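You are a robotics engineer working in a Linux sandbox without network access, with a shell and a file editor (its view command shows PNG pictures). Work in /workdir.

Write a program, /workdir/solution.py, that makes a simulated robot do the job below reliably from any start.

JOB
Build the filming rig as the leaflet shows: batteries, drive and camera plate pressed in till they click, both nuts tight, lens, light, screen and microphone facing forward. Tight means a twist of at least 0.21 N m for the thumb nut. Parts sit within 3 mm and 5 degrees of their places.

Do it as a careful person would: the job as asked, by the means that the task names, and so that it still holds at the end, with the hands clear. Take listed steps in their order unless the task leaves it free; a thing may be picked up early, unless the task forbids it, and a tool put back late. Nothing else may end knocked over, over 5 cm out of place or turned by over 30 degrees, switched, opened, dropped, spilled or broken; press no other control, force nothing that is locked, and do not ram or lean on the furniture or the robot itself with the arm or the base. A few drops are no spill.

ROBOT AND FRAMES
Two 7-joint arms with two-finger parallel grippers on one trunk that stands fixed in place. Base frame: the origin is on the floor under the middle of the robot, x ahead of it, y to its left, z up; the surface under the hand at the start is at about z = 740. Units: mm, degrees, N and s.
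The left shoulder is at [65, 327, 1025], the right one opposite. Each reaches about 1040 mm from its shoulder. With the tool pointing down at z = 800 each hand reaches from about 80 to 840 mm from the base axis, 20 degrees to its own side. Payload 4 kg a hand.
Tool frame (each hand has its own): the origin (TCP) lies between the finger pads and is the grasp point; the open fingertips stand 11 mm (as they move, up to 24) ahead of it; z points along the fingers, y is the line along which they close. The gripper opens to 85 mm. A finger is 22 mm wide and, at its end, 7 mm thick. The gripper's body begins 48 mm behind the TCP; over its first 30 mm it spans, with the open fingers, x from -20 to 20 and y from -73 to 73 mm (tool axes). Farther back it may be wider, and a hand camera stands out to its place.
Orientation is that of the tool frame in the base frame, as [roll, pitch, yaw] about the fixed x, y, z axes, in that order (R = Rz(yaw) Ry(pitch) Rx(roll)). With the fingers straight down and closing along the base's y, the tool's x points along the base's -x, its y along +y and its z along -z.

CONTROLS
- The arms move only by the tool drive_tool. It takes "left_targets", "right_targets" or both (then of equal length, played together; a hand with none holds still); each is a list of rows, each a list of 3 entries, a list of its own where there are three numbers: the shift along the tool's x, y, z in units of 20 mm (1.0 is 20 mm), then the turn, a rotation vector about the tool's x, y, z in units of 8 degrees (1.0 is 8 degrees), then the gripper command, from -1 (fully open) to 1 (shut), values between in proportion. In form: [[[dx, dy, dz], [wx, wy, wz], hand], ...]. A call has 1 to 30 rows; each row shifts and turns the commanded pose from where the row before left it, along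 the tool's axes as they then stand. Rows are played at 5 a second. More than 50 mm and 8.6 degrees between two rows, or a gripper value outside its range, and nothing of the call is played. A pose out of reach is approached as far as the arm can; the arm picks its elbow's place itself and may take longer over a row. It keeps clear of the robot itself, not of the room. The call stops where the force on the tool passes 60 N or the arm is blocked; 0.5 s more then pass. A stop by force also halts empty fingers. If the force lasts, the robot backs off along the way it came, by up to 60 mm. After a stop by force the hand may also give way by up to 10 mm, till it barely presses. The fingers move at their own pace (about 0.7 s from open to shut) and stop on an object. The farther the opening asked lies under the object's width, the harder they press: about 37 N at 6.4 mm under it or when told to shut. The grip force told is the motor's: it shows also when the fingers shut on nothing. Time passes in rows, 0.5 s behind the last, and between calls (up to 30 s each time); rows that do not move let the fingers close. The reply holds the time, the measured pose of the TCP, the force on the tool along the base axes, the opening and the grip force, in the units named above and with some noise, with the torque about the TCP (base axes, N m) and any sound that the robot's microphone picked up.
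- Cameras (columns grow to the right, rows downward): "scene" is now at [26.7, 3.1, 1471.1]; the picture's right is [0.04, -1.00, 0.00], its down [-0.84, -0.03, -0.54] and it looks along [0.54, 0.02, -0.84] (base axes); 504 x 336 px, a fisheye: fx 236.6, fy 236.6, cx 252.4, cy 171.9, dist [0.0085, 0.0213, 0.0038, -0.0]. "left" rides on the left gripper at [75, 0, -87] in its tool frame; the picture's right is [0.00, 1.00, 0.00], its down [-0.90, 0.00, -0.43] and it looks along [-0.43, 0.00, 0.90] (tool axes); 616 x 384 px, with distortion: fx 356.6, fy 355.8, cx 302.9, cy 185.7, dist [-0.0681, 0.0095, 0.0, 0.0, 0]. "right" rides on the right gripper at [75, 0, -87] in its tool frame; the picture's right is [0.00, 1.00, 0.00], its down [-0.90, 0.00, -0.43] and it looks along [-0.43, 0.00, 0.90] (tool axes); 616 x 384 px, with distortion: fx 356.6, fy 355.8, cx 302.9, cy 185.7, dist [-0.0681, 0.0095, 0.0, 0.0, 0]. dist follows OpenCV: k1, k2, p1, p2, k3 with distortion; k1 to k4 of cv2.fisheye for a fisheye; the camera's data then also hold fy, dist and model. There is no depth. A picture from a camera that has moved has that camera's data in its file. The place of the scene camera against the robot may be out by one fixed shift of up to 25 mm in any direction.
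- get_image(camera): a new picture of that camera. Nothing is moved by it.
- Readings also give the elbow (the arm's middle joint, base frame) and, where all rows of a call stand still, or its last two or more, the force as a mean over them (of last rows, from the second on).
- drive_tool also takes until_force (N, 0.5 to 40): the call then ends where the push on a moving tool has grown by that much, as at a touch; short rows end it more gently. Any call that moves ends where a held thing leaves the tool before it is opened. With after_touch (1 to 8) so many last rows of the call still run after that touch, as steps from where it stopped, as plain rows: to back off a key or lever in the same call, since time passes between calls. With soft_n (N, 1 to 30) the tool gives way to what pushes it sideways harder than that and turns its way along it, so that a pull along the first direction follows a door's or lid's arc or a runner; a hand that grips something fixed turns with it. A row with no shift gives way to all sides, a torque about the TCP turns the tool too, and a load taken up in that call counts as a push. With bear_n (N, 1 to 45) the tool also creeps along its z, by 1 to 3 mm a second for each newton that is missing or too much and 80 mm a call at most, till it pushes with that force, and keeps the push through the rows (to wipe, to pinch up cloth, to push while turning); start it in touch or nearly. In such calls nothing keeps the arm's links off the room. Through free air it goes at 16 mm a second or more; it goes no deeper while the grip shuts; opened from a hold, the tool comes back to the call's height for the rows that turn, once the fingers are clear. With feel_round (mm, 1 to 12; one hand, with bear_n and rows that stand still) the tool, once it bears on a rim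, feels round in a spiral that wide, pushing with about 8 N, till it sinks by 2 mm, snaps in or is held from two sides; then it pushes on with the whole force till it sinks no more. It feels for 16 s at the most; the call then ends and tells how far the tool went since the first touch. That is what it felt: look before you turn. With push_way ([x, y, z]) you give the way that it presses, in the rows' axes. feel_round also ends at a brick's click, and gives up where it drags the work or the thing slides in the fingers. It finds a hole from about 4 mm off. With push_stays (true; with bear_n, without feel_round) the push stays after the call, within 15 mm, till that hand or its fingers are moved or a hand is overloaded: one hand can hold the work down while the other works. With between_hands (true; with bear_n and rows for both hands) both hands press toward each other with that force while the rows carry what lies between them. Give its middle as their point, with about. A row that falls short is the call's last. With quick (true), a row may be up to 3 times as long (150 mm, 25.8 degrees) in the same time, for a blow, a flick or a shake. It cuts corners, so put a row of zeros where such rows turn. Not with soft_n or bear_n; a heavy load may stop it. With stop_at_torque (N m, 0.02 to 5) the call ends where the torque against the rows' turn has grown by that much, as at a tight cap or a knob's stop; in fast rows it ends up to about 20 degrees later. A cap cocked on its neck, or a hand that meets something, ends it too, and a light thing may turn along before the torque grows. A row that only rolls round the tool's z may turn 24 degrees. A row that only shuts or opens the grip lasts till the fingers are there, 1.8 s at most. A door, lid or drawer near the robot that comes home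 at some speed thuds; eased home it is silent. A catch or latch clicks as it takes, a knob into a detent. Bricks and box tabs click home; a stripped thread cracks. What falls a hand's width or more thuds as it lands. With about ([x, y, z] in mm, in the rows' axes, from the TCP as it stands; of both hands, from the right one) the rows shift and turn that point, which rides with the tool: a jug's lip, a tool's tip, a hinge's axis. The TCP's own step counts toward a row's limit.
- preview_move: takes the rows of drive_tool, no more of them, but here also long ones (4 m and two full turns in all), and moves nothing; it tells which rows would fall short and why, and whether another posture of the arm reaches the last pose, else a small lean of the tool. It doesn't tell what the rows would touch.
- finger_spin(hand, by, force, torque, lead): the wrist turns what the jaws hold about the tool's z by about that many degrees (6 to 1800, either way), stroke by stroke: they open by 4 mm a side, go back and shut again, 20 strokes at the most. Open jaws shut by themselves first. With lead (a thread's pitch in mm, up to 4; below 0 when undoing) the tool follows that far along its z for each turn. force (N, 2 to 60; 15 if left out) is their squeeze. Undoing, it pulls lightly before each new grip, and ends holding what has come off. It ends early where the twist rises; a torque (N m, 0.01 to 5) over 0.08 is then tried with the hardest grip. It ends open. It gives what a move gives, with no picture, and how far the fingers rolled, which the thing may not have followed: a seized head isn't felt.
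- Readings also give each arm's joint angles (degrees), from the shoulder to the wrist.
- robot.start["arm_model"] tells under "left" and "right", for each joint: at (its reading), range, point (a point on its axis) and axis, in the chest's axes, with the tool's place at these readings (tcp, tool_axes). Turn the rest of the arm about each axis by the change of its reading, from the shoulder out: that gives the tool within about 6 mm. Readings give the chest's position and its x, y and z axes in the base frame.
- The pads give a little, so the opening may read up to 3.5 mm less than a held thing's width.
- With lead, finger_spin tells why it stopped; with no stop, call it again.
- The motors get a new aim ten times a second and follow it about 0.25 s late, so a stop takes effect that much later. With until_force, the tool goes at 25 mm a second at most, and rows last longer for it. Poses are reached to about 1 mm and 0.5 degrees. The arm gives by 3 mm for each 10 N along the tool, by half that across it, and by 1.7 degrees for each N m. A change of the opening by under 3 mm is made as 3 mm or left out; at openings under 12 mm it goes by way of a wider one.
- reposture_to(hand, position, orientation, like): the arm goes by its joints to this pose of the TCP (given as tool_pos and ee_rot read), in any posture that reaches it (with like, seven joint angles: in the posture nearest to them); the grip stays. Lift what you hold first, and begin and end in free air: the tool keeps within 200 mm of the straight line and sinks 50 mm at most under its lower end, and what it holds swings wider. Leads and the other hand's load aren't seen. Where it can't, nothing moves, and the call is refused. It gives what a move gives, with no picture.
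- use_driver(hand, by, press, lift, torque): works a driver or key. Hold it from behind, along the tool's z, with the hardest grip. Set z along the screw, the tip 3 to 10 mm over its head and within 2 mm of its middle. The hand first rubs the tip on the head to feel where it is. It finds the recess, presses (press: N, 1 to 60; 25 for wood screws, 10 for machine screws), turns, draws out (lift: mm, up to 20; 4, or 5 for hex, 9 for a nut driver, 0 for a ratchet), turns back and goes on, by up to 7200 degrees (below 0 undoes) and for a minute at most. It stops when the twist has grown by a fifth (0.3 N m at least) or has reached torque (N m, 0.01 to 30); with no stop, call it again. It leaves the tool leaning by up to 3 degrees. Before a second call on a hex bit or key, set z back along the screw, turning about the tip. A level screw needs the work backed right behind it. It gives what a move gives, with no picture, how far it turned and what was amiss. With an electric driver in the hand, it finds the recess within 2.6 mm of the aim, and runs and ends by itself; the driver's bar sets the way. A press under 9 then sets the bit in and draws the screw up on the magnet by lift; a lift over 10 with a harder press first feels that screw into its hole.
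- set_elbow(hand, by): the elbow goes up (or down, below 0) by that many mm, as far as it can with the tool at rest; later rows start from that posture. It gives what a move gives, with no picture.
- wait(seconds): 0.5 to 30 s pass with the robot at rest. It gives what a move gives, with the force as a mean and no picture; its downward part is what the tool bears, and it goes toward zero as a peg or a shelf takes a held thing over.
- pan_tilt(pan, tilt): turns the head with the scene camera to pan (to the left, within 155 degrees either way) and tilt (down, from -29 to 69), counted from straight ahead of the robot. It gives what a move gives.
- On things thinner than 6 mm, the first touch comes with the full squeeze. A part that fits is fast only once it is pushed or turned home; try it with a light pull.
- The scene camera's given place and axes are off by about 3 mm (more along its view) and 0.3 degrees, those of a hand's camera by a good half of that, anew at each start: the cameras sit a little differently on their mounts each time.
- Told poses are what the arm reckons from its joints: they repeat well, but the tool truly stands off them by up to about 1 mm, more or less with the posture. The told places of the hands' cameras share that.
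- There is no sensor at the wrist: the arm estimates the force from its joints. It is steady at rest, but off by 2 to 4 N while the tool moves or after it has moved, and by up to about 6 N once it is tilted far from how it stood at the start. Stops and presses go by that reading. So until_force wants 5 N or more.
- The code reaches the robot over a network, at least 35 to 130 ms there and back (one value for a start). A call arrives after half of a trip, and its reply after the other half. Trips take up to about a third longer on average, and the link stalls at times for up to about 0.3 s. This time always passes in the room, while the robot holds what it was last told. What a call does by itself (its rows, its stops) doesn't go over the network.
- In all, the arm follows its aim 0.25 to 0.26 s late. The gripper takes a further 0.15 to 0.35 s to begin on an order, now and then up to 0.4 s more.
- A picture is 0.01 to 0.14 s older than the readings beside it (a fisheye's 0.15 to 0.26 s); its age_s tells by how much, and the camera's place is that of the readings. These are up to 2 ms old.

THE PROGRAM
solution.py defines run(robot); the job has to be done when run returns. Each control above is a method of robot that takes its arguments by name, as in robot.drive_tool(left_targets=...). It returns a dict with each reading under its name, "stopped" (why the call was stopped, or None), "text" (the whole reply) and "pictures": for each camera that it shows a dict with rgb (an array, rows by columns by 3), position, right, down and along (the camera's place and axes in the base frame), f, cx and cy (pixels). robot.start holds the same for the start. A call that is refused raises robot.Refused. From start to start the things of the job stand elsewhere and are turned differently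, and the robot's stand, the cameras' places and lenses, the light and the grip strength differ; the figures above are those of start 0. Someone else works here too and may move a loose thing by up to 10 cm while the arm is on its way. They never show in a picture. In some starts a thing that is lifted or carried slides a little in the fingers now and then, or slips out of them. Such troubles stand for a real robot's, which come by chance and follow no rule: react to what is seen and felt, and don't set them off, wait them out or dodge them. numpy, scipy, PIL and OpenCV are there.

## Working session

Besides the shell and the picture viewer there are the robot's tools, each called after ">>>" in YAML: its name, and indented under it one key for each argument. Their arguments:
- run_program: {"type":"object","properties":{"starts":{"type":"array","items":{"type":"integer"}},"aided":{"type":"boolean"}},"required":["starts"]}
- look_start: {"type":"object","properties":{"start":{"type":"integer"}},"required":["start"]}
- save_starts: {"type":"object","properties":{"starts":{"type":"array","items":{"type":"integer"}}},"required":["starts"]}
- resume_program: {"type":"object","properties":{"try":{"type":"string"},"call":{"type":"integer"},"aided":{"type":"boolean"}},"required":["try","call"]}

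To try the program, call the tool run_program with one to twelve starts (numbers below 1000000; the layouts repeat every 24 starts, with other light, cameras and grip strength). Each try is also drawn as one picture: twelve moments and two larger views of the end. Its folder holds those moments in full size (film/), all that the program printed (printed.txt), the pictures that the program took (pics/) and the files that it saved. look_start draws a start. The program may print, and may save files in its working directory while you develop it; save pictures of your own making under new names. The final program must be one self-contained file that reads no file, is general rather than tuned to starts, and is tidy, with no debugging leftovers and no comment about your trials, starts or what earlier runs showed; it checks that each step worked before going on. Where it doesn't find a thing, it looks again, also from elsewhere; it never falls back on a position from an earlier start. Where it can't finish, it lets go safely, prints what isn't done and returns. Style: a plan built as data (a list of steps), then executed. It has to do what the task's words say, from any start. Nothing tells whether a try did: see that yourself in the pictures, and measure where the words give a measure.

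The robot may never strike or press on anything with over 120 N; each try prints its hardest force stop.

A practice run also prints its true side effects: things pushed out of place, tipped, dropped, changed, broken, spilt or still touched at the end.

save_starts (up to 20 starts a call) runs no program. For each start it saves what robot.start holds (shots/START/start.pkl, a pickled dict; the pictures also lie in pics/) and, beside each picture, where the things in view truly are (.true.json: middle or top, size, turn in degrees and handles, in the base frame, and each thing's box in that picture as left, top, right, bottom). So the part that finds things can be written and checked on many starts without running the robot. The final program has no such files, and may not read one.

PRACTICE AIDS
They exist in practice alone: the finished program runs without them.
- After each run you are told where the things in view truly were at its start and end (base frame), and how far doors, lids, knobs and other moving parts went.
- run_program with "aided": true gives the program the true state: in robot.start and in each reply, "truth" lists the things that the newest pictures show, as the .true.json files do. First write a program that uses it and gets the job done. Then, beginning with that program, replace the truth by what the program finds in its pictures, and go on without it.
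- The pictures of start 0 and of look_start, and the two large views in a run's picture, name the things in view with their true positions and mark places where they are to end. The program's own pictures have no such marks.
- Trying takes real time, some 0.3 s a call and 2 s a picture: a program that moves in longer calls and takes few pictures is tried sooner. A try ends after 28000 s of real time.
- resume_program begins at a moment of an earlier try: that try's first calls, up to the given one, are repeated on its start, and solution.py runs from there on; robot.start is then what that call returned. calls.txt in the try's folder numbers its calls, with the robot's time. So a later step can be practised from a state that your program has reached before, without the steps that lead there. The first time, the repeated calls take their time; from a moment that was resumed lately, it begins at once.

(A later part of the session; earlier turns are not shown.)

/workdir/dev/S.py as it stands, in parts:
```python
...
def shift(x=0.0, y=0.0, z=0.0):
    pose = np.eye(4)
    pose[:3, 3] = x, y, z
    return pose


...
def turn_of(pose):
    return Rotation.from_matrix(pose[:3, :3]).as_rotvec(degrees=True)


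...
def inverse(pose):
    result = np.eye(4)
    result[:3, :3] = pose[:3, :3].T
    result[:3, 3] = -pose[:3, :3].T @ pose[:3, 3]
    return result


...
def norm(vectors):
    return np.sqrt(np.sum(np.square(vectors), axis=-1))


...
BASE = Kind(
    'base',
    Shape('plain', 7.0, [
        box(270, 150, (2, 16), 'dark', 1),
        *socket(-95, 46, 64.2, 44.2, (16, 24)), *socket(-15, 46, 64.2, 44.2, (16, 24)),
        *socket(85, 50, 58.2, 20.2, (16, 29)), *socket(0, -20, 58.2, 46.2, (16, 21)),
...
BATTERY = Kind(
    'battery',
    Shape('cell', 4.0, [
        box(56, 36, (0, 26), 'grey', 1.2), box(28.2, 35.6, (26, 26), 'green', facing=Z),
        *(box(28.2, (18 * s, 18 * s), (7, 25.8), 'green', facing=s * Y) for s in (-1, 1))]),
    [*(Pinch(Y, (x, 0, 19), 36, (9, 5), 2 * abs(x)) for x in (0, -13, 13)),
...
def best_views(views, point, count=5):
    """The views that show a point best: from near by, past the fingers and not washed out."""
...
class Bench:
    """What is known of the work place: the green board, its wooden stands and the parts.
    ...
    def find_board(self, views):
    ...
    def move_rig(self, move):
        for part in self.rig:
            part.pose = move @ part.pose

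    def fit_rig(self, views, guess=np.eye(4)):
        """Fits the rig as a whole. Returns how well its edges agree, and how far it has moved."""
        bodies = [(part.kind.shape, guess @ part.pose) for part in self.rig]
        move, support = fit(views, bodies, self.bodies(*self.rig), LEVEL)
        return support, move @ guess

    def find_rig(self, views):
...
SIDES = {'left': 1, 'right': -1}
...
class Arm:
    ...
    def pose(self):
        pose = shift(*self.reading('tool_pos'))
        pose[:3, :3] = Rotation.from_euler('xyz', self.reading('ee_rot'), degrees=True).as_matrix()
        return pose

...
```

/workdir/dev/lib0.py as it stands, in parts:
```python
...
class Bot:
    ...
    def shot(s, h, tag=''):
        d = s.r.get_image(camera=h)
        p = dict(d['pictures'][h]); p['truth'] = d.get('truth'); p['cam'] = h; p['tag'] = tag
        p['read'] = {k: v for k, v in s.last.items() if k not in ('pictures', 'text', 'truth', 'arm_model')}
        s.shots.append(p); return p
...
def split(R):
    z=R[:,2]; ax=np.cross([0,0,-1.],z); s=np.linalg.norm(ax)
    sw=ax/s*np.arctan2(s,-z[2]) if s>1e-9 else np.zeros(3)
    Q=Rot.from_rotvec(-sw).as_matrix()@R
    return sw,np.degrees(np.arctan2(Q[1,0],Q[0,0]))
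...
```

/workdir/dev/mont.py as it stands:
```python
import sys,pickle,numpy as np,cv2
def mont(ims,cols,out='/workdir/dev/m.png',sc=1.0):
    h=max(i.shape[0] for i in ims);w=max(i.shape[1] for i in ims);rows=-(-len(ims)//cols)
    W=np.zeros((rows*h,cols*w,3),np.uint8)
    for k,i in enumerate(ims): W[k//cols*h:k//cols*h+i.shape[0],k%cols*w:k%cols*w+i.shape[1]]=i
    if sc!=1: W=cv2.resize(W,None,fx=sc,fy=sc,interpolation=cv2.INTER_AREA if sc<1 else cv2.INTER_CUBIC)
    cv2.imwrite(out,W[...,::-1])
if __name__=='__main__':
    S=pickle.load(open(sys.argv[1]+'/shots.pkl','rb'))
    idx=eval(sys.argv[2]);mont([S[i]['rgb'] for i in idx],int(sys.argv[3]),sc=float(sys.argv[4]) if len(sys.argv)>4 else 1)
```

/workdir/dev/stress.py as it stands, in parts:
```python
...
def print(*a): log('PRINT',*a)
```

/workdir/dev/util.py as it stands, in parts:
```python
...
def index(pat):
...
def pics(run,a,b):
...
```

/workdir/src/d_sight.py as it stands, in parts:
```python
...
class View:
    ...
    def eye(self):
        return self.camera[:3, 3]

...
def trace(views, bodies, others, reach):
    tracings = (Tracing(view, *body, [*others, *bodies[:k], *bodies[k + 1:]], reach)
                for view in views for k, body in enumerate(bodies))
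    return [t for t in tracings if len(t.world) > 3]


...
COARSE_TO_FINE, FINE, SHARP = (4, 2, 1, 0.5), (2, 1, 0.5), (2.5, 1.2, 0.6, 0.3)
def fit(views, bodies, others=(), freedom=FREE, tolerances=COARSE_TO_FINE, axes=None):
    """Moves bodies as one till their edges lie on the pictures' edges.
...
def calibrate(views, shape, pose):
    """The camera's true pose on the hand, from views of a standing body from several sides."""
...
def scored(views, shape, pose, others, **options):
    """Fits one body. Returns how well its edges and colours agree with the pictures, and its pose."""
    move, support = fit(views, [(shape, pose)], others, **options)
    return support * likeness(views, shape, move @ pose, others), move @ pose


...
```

```bash
cd /workdir/dev; sed -n 130,268p ../src/i_build.py; sed -n 345,420p ../src/i_build.py; cat ../runs/032_start278/printed.txt
```

```text
        for _ in range(7):
            tool = Planner(self.bench, part).reach(arm.hand, self.target(step), part.grasp).tool
            if tool is None or misses == (1 if part.grasp.blind else 2):
                break
            early = self.height_over_seat(step, tool @ inverse(part.grasp.tool))
            on_host = inverse(host.pose) @ shift(z=-early) @ tool @ inverse(part.grasp.tool)
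            self.fly_over(raised(arm.hand, goal(0), step.entry + 20))
            if not self.check_approach():
                continue
            self.come_down(raised(arm.hand, goal(0), step.entry + 20))
            if not self.check_approach(host):
                continue
            arm.settle(goal(step.entry + 8))
            if self.lower(step, goal(0), early):
                return True
            misses += 1
        return False

    def check_approach(self, host=None):
        """Renews the pose of the rig, and of a host with play in it, if they show. Tells whether the load is steady."""
        view, bench = self.look(), self.bench
        if sum(t.weight.sum() for t in trace([view], [part.body for part in bench.rig], (), 1)) > 40:
            support, move = bench.fit_rig([view])
            if support < 1.4 * PLAUSIBLE:
                raise Setback('the rig is not where it was')
            bench.move_rig(move)
            if host not in (None, bench.base):
                host.pose = scored([view], *host.body, bench.bodies(host), freedom=HELD_FIRM, tolerances=FINE)[1]
        return self.load_is_steady(view)

    def lower(self, step, seated, early):
        """Lowers the load to early mm over its seat, feeling for the opening if it lands before that."""
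        arm, enough = self.arm, max(step.proud, early) + 2.5
        inside = np.clip(step.entry - 4, enough, max(enough, 20))

        def height():
            return arm.pose[2, 3] - seated[2, 3]

        for search in (*SEARCHES, None):
            drop = height() - early + 5
            if arm.reading('contact_force')[2] < 2 * TOUCH:
                arm.line(shift(z=-drop) @ arm.aim, stride=3 if drop < 40 else 5, until_force=TOUCH)
            if not arm.holds(arm.load.grasp.width):
                raise Setback(f'the {step.kind.name} slipped out of the fingers')
            if search is None or height() < enough:
                break
            arm.bear_down(**search)
            if height() < enough:
                break
        return height() < inside and norm((arm.pose - seated)[:2, 3]) < 10

    def inspect(self, step, part, doubt=0.95):
        """Draws the empty hand back, looks at the part twice and returns its height over the seat.

        The part counts as seated if it fits there doubt times as well as at its present pose.
        """
        arm = self.arm
        part.pose = self.seat(step) if part.pose is None else part.pose
        arm.move(shift(z=25) @ arm.aim, raised(arm.hand, arm.aim, 60), stride=26)
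        arm.set_opening(max(arm.opening, 45))
        views = [self.look()]
        views += self.look_over(part, arm.aim)
        self.bench.move_rig(self.bench.fit_rig(views)[1])
        seated, left = (scored(views, part.kind.shape, guess, self.bench.bodies(part), freedom=SETTLED, tolerances=FINE)
                        for guess in (self.seat(step), part.kind.nearest(part.pose, self.seat(step))))
        score, pose = seated if seated[0] > doubt * left[0] else left
        part.pose = self.bench.faced(views, part, pose)
        height = self.height_over_seat(step, part.pose)
        if score < PLAUSIBLE or height > step.entry + 2:
            raise Setback(f'the {part.kind.name} is not seen in its place')
        return height

    def reach_over(self, part, grasps, opening):
        """Brings whichever empty hand suits best to just over one of several tool poses on a part."""
        planner, target = Planner(self.bench, part), Target([part.pose], [0], 20)
        hand, reach = min(((hand, planner.reach(hand, target, grasp)) for hand in SIDES for grasp in grasps),
                          key=lambda option: option[1].cost + 10 * (option[0] != self.arm.hand))
        if reach.tool is None:
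            raise Setback(f'the {part.kind.name} is out of reach')
        self.use(hand)
        self.fly_over(reach.tool)
        self.arm.set_opening(opening)
        self.come_down(shift(z=target.rise) @ reach.tool)
        return reach.tool

    def poise(self, part, spot, gap=0):
        """Brings the empty fingers over a spot of a part, and returns the tool pose at which they would meet it."""
        tips = (placed(spot, pointing_down(heading(part.pose[:, 0]) + yaw, lean))
                for yaw in range(0, 360, 45) for lean in (0, -15, 15))
        pokes = [Grasp(inverse(part.pose) @ tip @ shift(z=-fingertip(gap)), gap) for tip in tips]
        return self.reach_over(part, pokes, gap)

    def touch_top(self, part, spot, gap=0):
        """Like poise, and then brings the fingers down till they touch."""
        tool = self.poise(part, spot, gap)
        self.arm.line(shift(z=-3) @ tool, stride=3, until_force=TOUCH)
        return tool

    def draw_out(self, planner):
        """Draws a part that cannot be gripped to where it has more room, with the fingertips on its top."""
        part = planner.part
        skin = apply(part.pose, part.kind.shape.skin)
        self.touch_top(part, skin[np.argmax(skin[:, 2] - norm((skin - skin.mean(axis=0))[:, :2]) / 4)])
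        self.arm.bear_down(TOUCH + 1, planner.way_out())

    def press_top(self, step, part, force):
        """Presses on a part with the shut fingers and returns the height over the seat that they feel."""
        body, part.pose = part.kind.shape.solids[0], self.seat(step)
        tool = self.touch_top(part, apply(part.pose, body.middle + body.half * Z), 16 if part.kind is GRIP else 0)
        for share in (0.5, 1.0, 1.0):
            self.arm.bear_down(share * force)
        return self.arm.pose[2, 3] - tool[2, 3]

    def let_rest(self, step, part):
        if part.grasp:
            self.let_go()
            if self.inspect(step, part) < 2.5:
                return
        self.press_top(step, part, 12)
        if self.inspect(step, part) > 3:
            raise Setback(f'the {part.kind.name} stands proud')

    def lay_in(self, step, part):
        """Lets the microphone rest and eases its tail down, since its heavy head can tip the cradle in the shoe."""
        depth = 3 if part.grasp else 5
        if part.grasp:
            self.let_go()
        part.pose = self.seat(step)
        slant = part.pose[:3, :3] @ [0, -0.6, 0.8]
        tool = self.poise(part, apply(part.pose, MICROPHONE_TAIL))
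        self.arm.settle(shift(*(16 * slant)) @ tool)
        self.arm.line(shift(*(-depth * slant)) @ tool, stride=1, until_force=TOUCH)
        self.arm.move(shift(*(6 * slant)) @ tool, stride=1)
        part.pose = self.host(step).pose @ turn(SHOE_PLAY * X) @ shift(*step.seat)
        if self.inspect(step, part, doubt=1.05) > 2.5 or part.kind.tilt(part.pose) > 4:
            raise Setback('the microphone does not lie level')

    def push_home(self, step, part):
                self.park()
            except Exception as setback:
                print(f'While standing clear: {setback}')


# ---------------------------------------------------------------------------- the plan
# Left and right are as seen from the rig's front, the side away from the batteries.

PLAN = [
    Step('press in the left battery', BATTERY, BASE, (-95, 46, 16), 8, 4.5, Builder.click_in),
    Step('press in the right battery', BATTERY, BASE, (-15, 46, 16), 8, 4.5, Builder.click_in),
    Step('press in the drive', DRIVE, BASE, (85, 50, 16), 13, 4.5, Builder.click_in),
    Step('press in the camera plate', PLATE, BASE, (0, -20, 16), 5, 4, Builder.click_in),
    Step('set the camera on its plate', CAMERA, PLATE, (0, 0, 14), 7, 0.5, Builder.let_rest),
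    Step('slide the left grip on', GRIP, BASE, (-110, -20, 16), 117, 1.5, Builder.let_rest),
    Step('slide the right grip on', GRIP, BASE, (110, -20, 16), 117, 1.5, Builder.let_rest),
    Step('lay the top bar on', BAR, BASE, (0, -20, 116), 17, 1.5, Builder.let_rest),
    Step('tighten the left thumb nut', NUT, BASE, (-110, -20, 124), 9, NUT_TRAVEL, Builder.screw_down),
    Step('tighten the right thumb nut', NUT, BASE, (110, -20, 124), 9, NUT_TRAVEL, Builder.screw_down),
    Step('stand the light in its shoe', LIGHT, BAR, (-60, 2.5, 8), 13, 1, Builder.let_rest),
    Step('stand the receiver in its shoe', RECEIVER, BAR, (0, 0, 8), 13, 1, Builder.let_rest),
    Step('stand the cradle in its shoe', CRADLE, BAR, (60, 0, 8), 13, 1, Builder.let_rest),
    Step('slide the filter into the light', FILTER, LIGHT, (0, -11.7, 26), 46, 1.5, Builder.let_rest),
    Step('lay the microphone in its cradle', MICROPHONE, CRADLE, (0, 0, 40), 15, 0.5, Builder.lay_in),
]


def run(robot):
    builder = Builder(robot)
    undone = list(itertools.dropwhile(builder.carry_out, PLAN))
    builder.stand_clear()
    print('Not done: ' + '; '.join(step.title for step in undone) if undone else 'The rig is built.')
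press in the camera plate: stopped in row 5 (left hand): the held thing left the tool; the commanded pose is now the measured one
set the camera on its plate: stopped in row 4 (left hand): the held thing left the tool; the commanded pose is now the measured one
slide the filter into the light: stopped (left hand): the held thing left the tool; the commanded pose is now the measured one
The rig is built.
```

```bash
cd /workdir/dev; cat > t5.py <<'E'
from util import *
import collections
runs=collections.OrderedDict()
for s in index('0[12]*'):
    for t in s['truth'] or []:
        if t['name']=='rig battery' and 775<t['centre'][2]<783:
            key=(s['run'],round(t['centre'][1]/40))
            L=runs.setdefault(key,[]);z=t['centre'][2]
            if not L or L[-1][0]!=z: L.append((z,s['n']))
c=collections.Counter(tuple(z for z,_ in L) for L in runs.values());print(c)
for k,L in runs.items():
    if any(z!=777 for z,_ in L): print(k,L)
E
timeout 550 python3 t5.py | head -40
```

```text
Counter({(777.0,): 43, (778.0,): 1, (780.0, 777.0): 1})
('018_start74', -3) [(778.0, 146)]
('023_start134', 0) [(780.0, 94), (777.0, 112)]
```

```bash
cd /workdir/dev; grep -n "sounds" ../src/*.py; grep -n "def heed\|def note\|def take_in\|def call" -A22 ../src/f_motion.py | head -60; grep -n "def bear_down" -A22 ../src/f_motion.py; sed -n 268,277p ../src/i_build.py; awk 'NR>=84 && NR<=215 {printf "%s:%s:%s  ", $1,$2,substr($4,1,3)}' ../runs/032_start278/calls.txt; echo; cat S.sh; grep -l "pop" ../runs/*/text.txt | head -20
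```

```text
../src/f_motion.py:77:    aim is the pose that the rows have commanded. The sounds of catches are added to the list sounds.
../src/f_motion.py:80:    def __init__(self, robot, hand, sounds):
../src/f_motion.py:81:        self.robot, self.hand, self.sounds, self.reply = robot, hand, sounds, robot.start
../src/f_motion.py:111:        self.sounds.extend(re.findall('snap|click|pop', ' '.join(re.findall('heard:.*', self.reply['text']))))
../src/h_handle.py:12:        self.sounds = []
../src/h_handle.py:13:        self.arms = {hand: Arm(robot, hand, self.sounds) for hand in SIDES}
../src/i_build.py:35:        return bool(self.sounds) and self.sounds[-1] != 'pop'
../src/i_build.py:73:        self.sounds.clear()
179:    def bear_down(self, force, way=0 * X, **options):
180-        """Presses straight down, and keeps pressing along a level way if one is given."""
181-        count = max(4, round(norm(way) / 2))
182-        row = self.row(shift(*(way @ self.aim[:3, :3] / count)))
183-        self.play([row] * count, bear_n=force, push_way=(-self.aim[2, :3]).tolist(), **options)
184-
185-    def spin(self, degrees, torque, lead):
186-        """Turns a nut in strokes. Returns how far the fingers rolled, and whether the twist rose to torque."""
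187-        self.command('finger_spin', hand=self.hand, by=degrees, force=20, torque=torque, lead=lead)
188-        self.opening, stop = self.width, self.reply['stopped'] or ''
189-        if stop and 'twist' not in stop:
190-            raise Setback(stop)
191-        return self.reply['fingers rolled'], 'rose to the torque' in stop
192-
193-    def set_opening(self, opening):
194-        self.opening = float(np.clip(opening, 0, WIDE_OPEN))
195-        self.play([self.row()] * 2)
196-
197-    def look(self):
198-        self.line(self.aim)
199-        picture = self.robot.get_image(camera=self.hand)['pictures'][self.hand]
200-        return View(picture, self.pose, self.width, self.mount)
    def push_home(self, step, part):
        """Pushes a held part down, if the fingers are over its middle and clear of its socket."""
        arm, width = self.arm, part.grasp.width
        tip = apply(part.grasp.tool, fingertip(width) * Z)
        if norm(tip[:2]) < 8 and tip[2] > step.entry + 1 and arm.aim[2, 2] < -0.9:
            for push in PUSHES:
                if arm.holds(width) and not self.clicked:
                    arm.bear_down(**push)

    def click_in(self, step, part):
84:202.9:dri  85:203.7:dri  86:203.9:get  87:205.3:dri  88:206.2:dri  89:208.0:dri  90:209.4:dri  91:210.7:dri  92:211.7:dri  93:212.5:dri  94:212.7:get  95:215.3:dri  96:216.9:dri  97:217.0:get  98:220.0:rep  99:221.7:dri  100:223.3:dri  101:225.5:dri  102:226.9:dri  103:228.3:dri  104:229.7:dri  105:231.5:dri  106:232.4:dri  107:236.9:rep  108:238.6:dri  109:244.4:rep  110:245.8:dri  111:246.7:dri  112:246.8:get  113:248.3:dri  114:249.9:dri  115:250.8:dri  116:250.9:get  117:252.2:dri  118:255.9:dri  119:257.6:dri  120:258.4:dri  121:258.5:get  122:260.2:dri  123:262.8:dri  124:266.2:rep  125:267.1:dri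  126:267.2:get  127:269.8:dri  128:270.6:dri  129:270.7:get  130:272.1:dri  131:272.9:dri  132:274.9:dri  133:276.3:dri  134:278.4:dri  135:279.6:dri  136:280.5:dri  137:281.5:dri  138:282.3:dri  139:282.4:get  140:284.4:dri  141:285.2:dri  142:285.3:get  143:287.1:dri  144:296.8:rep  145:297.6:dri  146:297.8:get  147:299.3:dri  148:300.9:dri  149:301.8:dri  150:301.9:get  151:303.2:dri  152:307.0:dri  153:309.1:dri  154:310.0:dri  155:310.1:get  156:311.8:dri  157:314.1:dri  158:319.6:rep  159:320.4:dri  160:320.5:get  161:322.5:dri  162:323.3:dri  163:323.5:get  164:324.6:dri  165:327.2:dri  166:328.6:dri  167:330.9:dri  168:332.1:dri  169:332.9:dri  170:333.9:dri  171:334.8:dri  172:334.9:get  173:336.7:dri  174:337.5:dri  175:337.8:get  176:341.6:rep  177:343.3:dri  178:346.3:rep  179:347.2:dri  180:347.3:get  181:348.7:dri  182:350.4:dri  183:351.2:dri  184:351.4:get  185:352.7:dri  186:356.3:dri  187:358.4:dri  188:359.2:dri  189:359.4:get  190:361.1:dri  191:362.4:dri  192:363.2:dri  193:364.7:dri  194:365.9:dri  195:368.8:rep  196:369.7:dri  197:369.8:get  198:370.6:dri  199:370.8:get  200:375.5:rep  201:376.4:dri  202:376.5:get  203:379.6:rep  204:380.4:dri  205:380.6:get  206:382.8:rep  207:383.7:dri  208:383.8:get  209:387.1:rep  210:388.0:dri  211:388.1:get  212:390.0:rep  213:390.8:dri  214:390.9:get  215:392.8:rep  
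S() { sed 's/  */ /g; s/\[ /[/g; s/drive_ //; s/\(left\|right\)_targets=/n/; s/array//' | cut -c1-${1:-200}; }
export OMP_NUM_THREADS=1
T() { awk -v a=$2 -v b=$3 '$1>=a && $1<=b' /workdir/runs/$1/text.txt | sed 's/stopped in row \([0-9]*\) ([a-z]* hand): the force on the tool changed.*/TOUCH\1/; s/; the commanded pose.*//' | S ${4:-170}; }
L() { grep -v ' shot ' /workdir/runs/$1/log.txt | awk -v a=$2 -v b=$3 '$1>=a && $1<=b' | S ${4:-140}; }
Q() { L $1 $2 $3 ${4:-130} | grep -v ' rig \| board \|seek base\|REFUSED' | awk '!(/judge| fit /&&s[$1]++)' | sed 's/ [0-9]*s / /'; }
../runs/011_start52/text.txt
../runs/013_start70/text.txt
../runs/014_start54/text.txt
../runs/015_start63/text.txt
../runs/015_start65/text.txt
../runs/016_start73/text.txt
../runs/020_start101/text.txt
../runs/020_start104/text.txt
../runs/021_start114/text.txt
../runs/021_start118/text.txt
```

```bash
cd /workdir/dev; grep -h -B0 "pop" ../runs/*/text.txt | sed 's/.*heard:/heard:/' | cut -c1-140 | sort | uniq -c | head; grep -n "heard" ../runs/018_start74/text.txt | cut -c1-60,150-260 | head -5; cat > t6.py <<'E'
from util import *
run=sys.argv[1];V=pics(run,5,2000)
k=[i for i,v in enumerate(V) if v.eye[2]<1100];W=V[:k[5]+1]
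b=Bench();b.find_board(W[:14]);b.find_rig(W[:14]);M={}
for h in SIDES: M[h]=calibrate([v for v in W if v.shot['cam']==h],*b.base.body)
for v in V: v.camera=v.tool@M[v.shot['cam']]
b.move_rig(b.fit_rig(best_views(W,b.base.pose[:3,3],6))[1]);B=b.base.pose
for v in V[k[5]+1:]:
    if norm(v.eye-B[:3,3])>380: continue
    bats=[(BATTERY.shape,B@shift(x,46,16)) for x in (-95,-15)]
    m,s=fit([v],[(BASE.shape,B)],bats,(2,2,1,.3,.3,1),FINE);P=m@B;out=[]
    for x in (-95,-15):
        seat=P@shift(x,46,16)
        n=sum(t.weight.sum() for t in trace([v],[(BATTERY.shape,seat)],[(BASE.shape,P)],1))
        if n<25: out.append('      -      ');continue
        sc,Q=scored([v],BATTERY.shape,seat,[(BASE.shape,P)],freedom=(.3,.3,3,2,2,.3),tolerances=SHARP)
        D=inverse(seat)@Q;out.append(f'{sc:.2f} dz{D[2,3]:5.1f} t{turn_of(D)[:2].round(1)}' if sc>.35 else '      -      ')
    if any('dz' in o for o in out): print(v.shot['n'],v.shot['cam'][0],round(norm(v.eye-B[:3,3])),f'{s:.2f}',*out,sep=' | ')
E
timeout 550 python3 t6.py 032_start278
```

```text
     14 --
      4 heard: pop 2
      3 heard: pop 3
      4 heard: pop 4
      4 heard: pop 5
67:92 221.6 click_in>bear_down r drive_ right_targets=4 bear3  -4  96 -23]  heard: snap 4
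103:140 292.1 click_in>bear_down r drive_ right_targets=4 be  51   0  69   0  57 -19]  heard: snap 6
114 | l | 209 | 0.71 | 0.44 dz  6.1 t[-1.6 -0.3] |       -      
118 | l | 301 | 0.65 | 0.60 dz  4.2 t[-2.1 -1.1] |       -      
135 | r | 296 | 0.69 | 0.64 dz -0.0 t[-0.4 -1. ] |       -      
150 | r | 319 | 0.70 | 0.52 dz  0.3 t[-0.9 -0.3] |       -      
164 | r | 200 | 0.62 | 0.52 dz  0.7 t[-0.4 -0.1] | 0.47 dz  1.4 t[-0.3 -0.6]
167 | r | 305 | 0.66 | 0.62 dz  0.5 t[-1.4 -0.2] | 0.67 dz  1.1 t[-1.3 -0.6]
188 | r | 357 | 0.61 | 0.68 dz  0.4 t[-1.1 -0.6] | 0.79 dz  1.0 t[-0.4 -0.6]
191 | r | 240 | 0.53 |       -       | 0.68 dz  1.6 t[-0.5 -0.2]
200 | r | 263 | 0.56 |       -       | 0.71 dz  1.6 t[-0.5 -0.1]
204 | r | 362 | 0.61 |       -       | 0.73 dz  1.4 t[-0.7 -0.3]
289 | l | 310 | 0.45 |       -       | 0.67 dz  0.4 t[-1.5 -1. ]
300 | l | 205 | 0.52 |       -       | 0.39 dz  1.9 t[-1.3 -0.5]
303 | l | 323 | 0.41 | 0.59 dz  1.0 t[-0.8 -0.2] | 0.64 dz  1.4 t[-1.5 -0.6]
399 | l | 205 | 0.17 |       -       | 0.58 dz  0.9 t[ 3.8 -1. ]
407 | l | 237 | 0.39 |       -       | 0.56 dz  1.1 t[-2.1 -0.8]
410 | l | 316 | 0.33 | 0.58 dz  0.2 t[-1.  -0.6] | 0.51 dz  0.4 t[ 3.2 -0.6]
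433 | l | 350 | 0.32 | 0.62 dz  1.6 t[-1.6 -0.1] | 0.66 dz  0.6 t[-2.2  0.2]
444 | l | 276 | 0.41 | 0.64 dz  0.3 t[-1.9 -0.2] | 0.59 dz  1.5 t[-1.8  0.8]
448 | l | 344 | 0.34 | 0.55 dz  0.4 t[-1.3  0. ] | 0.49 dz  1.4 t[-1.3  0.1]
475 | r | 375 | 0.36 |       -       | 0.65 dz  1.2 t[-0.3 -0.1]
487 | r | 311 | 0.39 |       -       | 0.55 dz  1.7 t[-0.   0.1]
490 | r | 370 | 0.39 | 0.52 dz  0.7 t[-0.9  0.1] | 0.53 dz  1.2 t[-1.3 -0.4]
527 | r | 328 | 0.35 | 0.59 dz  1.2 t[-0.5 -0.8] | 0.56 dz  1.3 t[-0.1  0.8]
530 | r | 273 | 0.29 | 0.68 dz  1.3 t[-1.4 -0.7] | 0.58 dz  1.2 t[-2.3  1.1]
537 | r | 296 | 0.36 | 0.63 dz -0.4 t[-1.  -0.8] | 0.63 dz  0.1 t[-1.7  0.9]
540 | r | 318 | 0.27 | 0.39 dz  0.9 t[-0.  -0.5] | 0.44 dz  1.7 t[-3.1  0.4]
560 | l | 352 | 0.38 | 0.68 dz -0.3 t[-1.9  0.4] | 0.65 dz  1.3 t[-1.4  0.2]
563 | l | 324 | 0.34 | 0.64 dz -0.2 t[-1.6  0.5] | 0.63 dz  1.1 t[-1.5  0.4]
587 | l | 245 | 0.43 | 0.68 dz -0.8 t[-1.9 -0.9] |       -      
593 | l | 246 | 0.42 | 0.66 dz -0.9 t[-1.9 -1.2] |       -      
597 | l | 305 | 0.47 | 0.59 dz  0.0 t[-1.9 -0.7] |       -      
600 | l | 305 | 0.39 | 0.68 dz -0.0 t[-2.2 -0.5] |       -      
643 | r | 309 | 0.34 |       -       | 0.59 dz  0.3 t[-1.7 -0.9]
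646 | r | 277 | 0.29 |       -       | 0.50 dz  1.1 t[-3.4 -0.8]
710 | r | 359 | 0.32 | 0.71 dz  0.2 t[-1.6 -0.1] | 0.67 dz  1.5 t[-1.7  0.6]
713 | r | 323 | 0.30 | 0.73 dz -0.1 t[-1.8  0.1] | 0.68 dz  1.4 t[-1.3  0.4]
721 | r | 348 | 0.32 | 0.69 dz  0.3 t[-2.  -0.3] | 0.66 dz  1.4 t[-1.9  0.5]
733 | l | 367 | 0.36 | 0.79 dz -0.7 t[-0.2 -0.4] | 0.76 dz  0.6 t[0.3 0.2]
740 | l | 287 | 0.36 | 0.67 dz  0.3 t[-0.4 -0.2] |       -      
745 | l | 245 | 0.54 | 0.46 dz  1.0 t[-1.3  0.2] |       -      
753 | l | 307 | 0.32 | 0.38 dz  1.0 t[-0.8 -0.2] | 0.64 dz  0.8 t[-1.2 -1. ]
761 | l | 332 | 0.30 | 0.42 dz  0.7 t[-1.4 -0.6] | 0.65 dz  0.9 t[-1.7 -0.9]
798 | r | 340 | 0.36 | 0.38 dz  0.3 t[-1.2 -0.3] | 0.57 dz  1.1 t[-1.1 -0.8]
887 | l | 370 | 0.37 | 0.64 dz -0.4 t[-1.8 -1.1] | 0.61 dz  1.3 t[-1.3 -0.6]
894 | l | 371 | 0.40 | 0.65 dz -0.3 t[-1.8 -1. ] | 0.62 dz  1.4 t[-1.4 -0.5]
919 | r | 313 | 0.41 | 0.67 dz  0.4 t[-0.4 -0.6] | 0.72 dz  0.4 t[-0.4 -0.9]
933 | r | 371 | 0.44 | 0.54 dz  0.2 t[-0.2 -0.6] | 0.53 dz  0.2 t[ 0.2 -0.7]
```

```bash
cd /workdir/dev; . ./S.sh; for f in $(grep -l "heard:.*pop" ../runs/*/text.txt); do echo "== $f"; grep "heard:.*\(pop\|snap\)" $f | awk '{c=$1" "$3; sub(/.*heard:/,""); printf "%s:%s | ", c, $0}'; echo; done | cut -c1-420; T 018_start74 134 146 200; cat spy.py | head -50
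```

```text
== ../runs/011_start52/text.txt
245 click_in>press_top>bear_down: snap 4 | 328 click_in>bear_down: snap 4 | 363 click_in>bear_down: snap 4 | 401 click_in>bear_down: snap 4 | 402 click_in>bear_down: pop 3 | 
== ../runs/013_start70/text.txt
104 click_in>press_top>bear_down: snap 3 | 132 click_in>bear_down: snap 3 | 166 click_in>bear_down: snap 4 | 204 click_in>bear_down: snap 4 | 205 click_in>let_go>set_opening: pop 5 | 219 click_in>press_top>bear_down: snap 4 | 
== ../runs/014_start54/text.txt
91 insert>lower>bear_down: snap 3 | 97 insert>fly_over: pop 3 | 110 click_in>bear_down: snap 4 | 207 click_in>bear_down: snap 4 | 
== ../runs/015_start63/text.txt
92 click_in>bear_down: snap 4 | 128 click_in>bear_down: snap 4 | 227 click_in>bear_down: snap 4 | 228 click_in>let_go>set_opening: pop 4 | 
== ../runs/015_start65/text.txt
218 click_in>bear_down: snap 4 | 396 click_in>bear_down: snap 4 | 397 click_in>let_go>set_opening: pop 4 | 
== ../runs/016_start73/text.txt
90 click_in>bear_down: snap 4 | 125 click_in>bear_down: snap 4 | 161 click_in>bear_down: snap 4 | 198 click_in>bear_down: snap 4 | 199 click_in>let_go>set_opening: pop 5 | 
== ../runs/020_start101/text.txt
166 click_in>press_top>bear_down: snap 4 | 259 click_in>push_home>bear_down: snap 4 | 300 click_in>push_home>bear_down: snap 4 | 301 click_in>let_go>set_opening: pop 5 | 
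== ../runs/020_start104/text.txt
103 click_in>press_top>bear_down: snap 3 | 135 click_in>push_home>bear_down: snap 4 | 293 click_in>push_home>bear_down: snap 4 | 1655 insert>settle: pop 3 | 1656 insert>settle: snap 2 | 1658 insert>settle: pop 2 | 1716 insert>settle: snap 2 | 1717 insert>settle: pop 2 | 1795 insert>settle: snap 3 | 1796 insert>settle: pop 2 | 1867 insert>settle: snap 4 | 1868 insert>settle: pop 2 | 1884 insert>come_down: snap 3 | 188
== ../runs/021_start114/text.txt
91 click_in>push_home>bear_down: snap 3 | 126 click_in>push_home>bear_down: snap 4 | 161 click_in>push_home>bear_down: snap 4 | 199 click_in>push_home>bear_down: snap 4 | 200 click_in>let_go>set_opening: pop 5 | 214 click_in>press_top>bear_down: snap 4 | 
== ../runs/021_start118/text.txt
92 click_in>push_home>bear_down: snap 4 | 125 click_in>push_home>bear_down: snap 4 | 162 click_in>push_home>bear_down: snap 4 | 258 click_in>push_home>bear_down: snap 4 | 259 click_in>let_go>set_opening: pop 4 | 273 click_in>press_top>bear_down: snap 4 | 
135 285.1 insert>come_down r n5 [631.6 -124.6 837. ] [180. -1.7 0.2] F [0.2 0.6 -0.9] w 55.9 [20 50 0 68 0 60 -19] 3
136 286.0 insert>check_approach>look>look r n1 [630.5 -124.5 835.5] [180. -1.6 0.2] F [1.2 0.6 -2.7] w 55.9 [20 50 0 68 0 59 -19] 2
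138 287.9 insert>settle r n1 [631.2 -124.4 824.5] [-179.9 -1.3 0.2] F [0.2 1.3 -2.1] w 55.9 [20 51 0 68 0 59 -19] 4
139 289.9 insert>lower r n8 until_force=7.0 [630.2 -124.9 813.4] [180. -1.2 0.2] F [1.1 1. -0.2] w 55.9 [20 51 0 69 0 57 -19] TOUCH7
140 292.1 click_in>bear_down r n4 bear_n=22.0 [633.6 -133.2 814.1] [-179.7 -1.2 -0.4] F [-9.4 -14.8 28.2] w 34.3 [19 51 0 69 0 57 -19] heard: snap 6
141 295.0 click_in>let_go>set_opening r n2 [634.2 -135.7 816. ] [-179.8 -1.2 -0.4] F [0.8 0.9 -1.9] w 43.5 [18 51 0 69 0 58 -18] 6
142 296.2 click_in>inspect r n3 [630.5 -124.1 858.1] [179.8 -1.2 0.2] F [1.1 0.9 -3.3] w 43.5 [20 48 0 66 0 63 -19] 1
143 297.1 click_in>inspect r n1 [634.3 -135.7 875.7] [-179.6 -1.2 -0.3] F [1.7 1.1 -1.8] w 43.5 [18 47 0 65 0 65 -18] 1
144 298.1 click_in>inspect>set_opening r n2 [634.6 -136. 875.6] [-179.7 -1.2 -0.3] F [1.5 1.1 -1.3] w 43.5 [18 47 0 65 0 65 -18] 1
145 298.9 click_in>inspect>look>look r n1 [634.6 -136. 875.7] [-179.7 -1.2 -0.3] F [1.4 1. -1.3] w 43.5 [18 47 0 65 0 65 -18] 1
import pickle,time,os,sys,traceback,builtins
np.set_printoptions(precision=1,suppress=True,linewidth=200)
KN={'rig base':BASE,'rig battery':BATTERY,'video drive':DRIVE,'camera plate':PLATE,'video camera':CAMERA,'wooden grip':GRIP,'top bar':BAR,'thumb nut':NUT,'video light':LIGHT,'sound receiver':RECEIVER,'microphone cradle':CRADLE,'warm filter':FILTER,'microphone':MICROPHONE}
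SPY=None
def log(*a):
    with open('log.txt','a') as f: builtins.print(f"{SPY.n} {SPY.last['clock']:.0f}s",*a,file=f)
def print(*a): builtins.print(*a);log('PRINT',*a)
def stack(): return '>'.join(f.name for f in traceback.extract_stack()[:-2] if f.name not in('<module>','run','f','w','command','play','<genexpr>','line','move','main','carry_out','bring','fetch','highest','real_run') and 'solution' in f.filename)
class Spy:
    def __init__(s,r): s.r=r;s.start=r.start;s.Refused=r.Refused;s.shots=[];s.last=r.start;s.tag='';s.n=0;s.T=[]
    def __getattr__(s,n):
        def f(**k):
            t=time.time();s.n+=1
            try: d=getattr(s.r,n)(**k)
            except s.Refused: log('   REFUSED',stack(),{a:np.round(b).tolist() if isinstance(b,list) and len(b)<8 and 'targets' not in a else str(b)[:20] for a,b in k.items()});raise
            if n=='get_image':
                p=dict(d['pictures'][k['camera']]);p.update(truth=d.get('truth'),cam=k['camera'],tag=s.tag,where=stack(),n=s.n,read={k:v for k,v in s.last.items() if k not in('pictures','text','truth','arm_model')},
                  parts=[(q.kind.name,q.pose,q.in_rig,q.grasp and (q.grasp.tool,q.grasp.width)) for q in s.b.bench.parts],mount=s.b.arms[k['camera']].mount,board=(s.b.bench.board,s.b.bench.half))
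                with open('shots.pk','ab') as g: pickle.dump(p,g)
                s.shots.append(0);s.T0=s.T;s.T=d.get('truth') or [];log('   shot',len(s.shots)-1,stack())
            else:
                s.last=d;h=k.get('hand') or ('left' if 'left_targets' in k else 'right')
                with open('text.txt','a') as g: builtins.print(s.n,d['clock'],stack(),h[0],n[:6],*[f'{a}={len(b) if "targets" in a else b}' for a,b in k.items() if a not in('hand','position','orientation','like','push_way')],np.array(d[h+'_tool_pos']),np.array(d[h+'_ee_rot']),'F',np.array(d[h+'_contact_force']),'w',d[h+'_grip_width'],*(['Tz',d[h+'_torque'][2]] if 'screw' in stack() else []),np.int32(d[h+'_joint angles']),(d['stopped'] or '')[:110],*re.findall('heard.*|fingers rolled.*|.*felt.*|.*first touch.*',d['text']),f'{time.time()-t:.0f}',file=g)
            return d
        return f
def terr(K,P):
    T=[t for t in SPY.T if KN.get(t['name']) is K]
    if P is None or not T: return ''
    m=apply(P,K.shape.middle);t=min(T,key=lambda t:norm(m-t['centre']));dy=wrap(heading(P[:3,0])-t['yaw']) if K is not MICROPHONE else wrap(heading(P[:3,1])-90-t['yaw'])
    if K.reversible: dy=wrap(2*dy)/2
    return f"err {m-t['centre']} yaw {0 if K.round_about is Z else dy:.1f} tilt {K.tilt(P):.1f}/{t['tilt']}"
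def wrapm(c,n,after):
    o=getattr(c,n)
    def w(*a,**k):
        t=time.process_time();r=o(*a,**k)
        try: after(r,time.process_time()-t,*a,**k)
        except Exception as e: log('SPYERR',n,repr(e))
        return r
    setattr(c,n,w)
def lean(T): return None if T is None else round(angle_between(T[:3,2],-Z))
wrapm(Bench,'refine',lambda r,t,b,v,p,q: 'seek' in stack() or log('   judge',p.kind.name,round(r[0],2),apply(r[1],p.kind.shape.middle),round(p.kind.tilt(r[1])),terr(p.kind,r[1])))
wrapm(Bench,'seek',lambda r,t,b,v,p,**k: log('   seek',p.kind.name,round(r[0],2),r[1] is not None and (apply(r[1],p.kind.shape.middle),round(p.kind.tilt(r[1]))),terr(p.kind,r[1]),f'{t:.0f}s'))
wrapm(Bench,'fit_rig',lambda r,t,b,*a: log('   rig',round(r[0],2),apply(r[1],b.base.pose[:3,3]),round(heading((r[1]@b.base.pose)[:,0]),2),terr(BASE,r[1]@b.base.pose)))
wrapm(Bench,'find_board',lambda r,t,b,v: log('   board',b.board[:3,3],turn_of(b.board)[2].round(1),b.half))
wrapm(Planner,'transfer',lambda r,t,p,s0,g,*a: 'stopover' in stack() or log('   plan',p.kind.name,len(g.poses),round(r.cost,1),r.hand,r.grasp and (r.grasp.width,r.grasp.cost,lean(r.grasp.tool),lean(r.pick.tool),round(r.pick.cost),r.pick.opening),f'{t:.1f}s'))
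wrapm(Handler,'calibrate_camera',lambda r,t,s,h,v: log('   mount',h,s.arm.mount[:3,3],turn_of(s.arm.mount).round(2).tolist()))
wrapm(Builder,'lower',lambda r,t,s,st,g,e: log('   lower',r,round(e,1),s.arm.pose[:3,3]-g[:3,3]))
wrapm(Builder,'press_top',lambda r,t,s,*a: log('   press_top',round(r,1),s.clicked))
SC=[]
_scored=scored
```

```bash
cd /workdir/dev; cat > t7.py <<'E'
import glob,re,collections
H=collections.defaultdict(list);pops=collections.Counter();snaps=collections.Counter()
for d in sorted(glob.glob('/workdir/runs/0[12]*')):
    try: L=open(d+'/log.txt').read().split('\n');T=open(d+'/text.txt').read().split('\n')
    except FileNotFoundError: continue
    if int(d.split('/')[-1][:3])<16: continue
    kind=None
    for l in L:
        m=re.search(r' plan (battery|drive|camera plate|\w+)',l)
        if m: kind=m[1]
        m=re.search(r'press_top (\S+) (\w+)',l)
        if m: H[kind].append((float(m[1]),m[2][0]))
    for l in T:
        if 'heard:' in l:
            w=l.split()[2]
            if 'pop' in l.split('heard:')[1]: pops[w]+=1
            if 'snap' in l.split('heard:')[1]: snaps[w]+=1
for k,v in H.items(): print(k,len(v),sorted(v))
print(pops,snaps,sep='\n')
E
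python3 t7.py; grep -n "^DRIVE\|^PLATE" -A8 ../src/c_parts.py
```

```text
camera plate 47 [(-1.8, 'T'), (-1.4, 'F'), (-1.3, 'F'), (-1.2, 'F'), (-1.1, 'F'), (-1.1, 'T'), (-1.1, 'T'), (-1.1, 'T'), (-1.0, 'F'), (-1.0, 'T'), (-0.9, 'F'), (-0.9, 'F'), (-0.9, 'T'), (-0.7, 'F'), (-0.7, 'F'), (-0.7, 'T'), (-0.7, 'T'), (-0.7, 'T'), (-0.6, 'T'), (-0.6, 'T'), (-0.5, 'F'), (-0.4, 'F'), (-0.4, 'F'), (-0.4, 'T'), (-0.4, 'T'), (-0.3, 'F'), (-0.3, 'F'), (-0.3, 'T'), (-0.2, 'F'), (-0.2, 'F'), (-0.2, 'F'), (-0.2, 'T'), (-0.1, 'T'), (-0.1, 'T'), (-0.1, 'T'), (-0.1, 'T'), (0.0, 'T'), (0.0, 'T'), (0.1, 'T'), (0.2, 'T'), (0.2, 'T'), (0.3, 'F'), (0.4, 'F'), (0.9, 'F'), (0.9, 'T'), (1.1, 'F'), (1.2, 'F')]
top 25 [(4.0, 'F'), (4.0, 'F'), (4.1, 'F'), (4.1, 'F'), (4.2, 'F'), (4.3, 'F'), (4.3, 'F'), (4.4, 'F'), (4.5, 'F'), (19.8, 'F'), (19.8, 'F'), (19.8, 'F'), (19.8, 'F'), (19.9, 'F'), (19.9, 'F'), (20.0, 'F'), (20.0, 'F'), (20.1, 'F'), (20.1, 'F'), (20.1, 'F'), (20.1, 'F'), (20.1, 'F'), (20.3, 'F'), (20.3, 'F'), (20.4, 'F')]
battery 8 [(-1.7, 'T'), (-1.4, 'T'), (-1.3, 'T'), (-0.9, 'T'), (-0.5, 'T'), (-0.4, 'T'), (0.3, 'T'), (0.4, 'T')]
filter 1 [(-2.6, 'F')]
drive 12 [(-0.6, 'F'), (-0.4, 'T'), (0.0, 'F'), (-0.0, 'F'), (-0.0, 'T'), (0.1, 'F'), (0.2, 'T'), (0.3, 'F'), (0.5, 'T'), (0.6, 'F'), (0.6, 'T'), (1.0, 'F')]
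wooden 5 [(-1.6, 'F'), (-1.3, 'F'), (-1.2, 'F'), (-0.8, 'F'), (2.3, 'F')]
Counter({'insert>settle': 6, 'click_in>let_go>set_opening': 4})
Counter({'click_in>push_home>bear_down': 130, 'click_in>bear_down': 88, 'click_in>press_top>bear_down': 38, 'insert>settle': 4, 'insert>lower>bear_down': 1, 'insert>come_down': 1, 'click_in>let_go>set_opening': 1})
197:DRIVE = Kind(
198-    'drive',
199-    Shape('blue', 4.0, [box(50, 12, (0, 60), 'blue', 2.2)]),
200-    [*(Pinch(Y, (0, 0, z), 12, (16, 10)) for z in (40, 20)),
201-     *(Pinch(X, (0, 0, z), 50, (16, 8, 3, -2), 15) for z in (42, 18))],
202-    reversible=True, ends_alike=True, keyed=True)
203:PLATE = Kind(
204-    'camera plate',
205-    Shape('red', 4.0, [
206-        box(50, 38, (0, 14), 'red', 1), *(post(x, 0, (10, 20.5), 3.6, 'metal', 1.5) for x in (-15, 15))]),
207-    [Pinch(Y, (0, 0, 9), 38, (8, 6, 4, 2)), Pinch(X, (0, 0, 9), 50, (8, 6, 4, 2), 4),
208-     Pinch(Z, (0, 0, 7), 14, (8, 0), 20)],
209-    reversible=True)
210-CAMERA = Kind(
211-    'camera',
```

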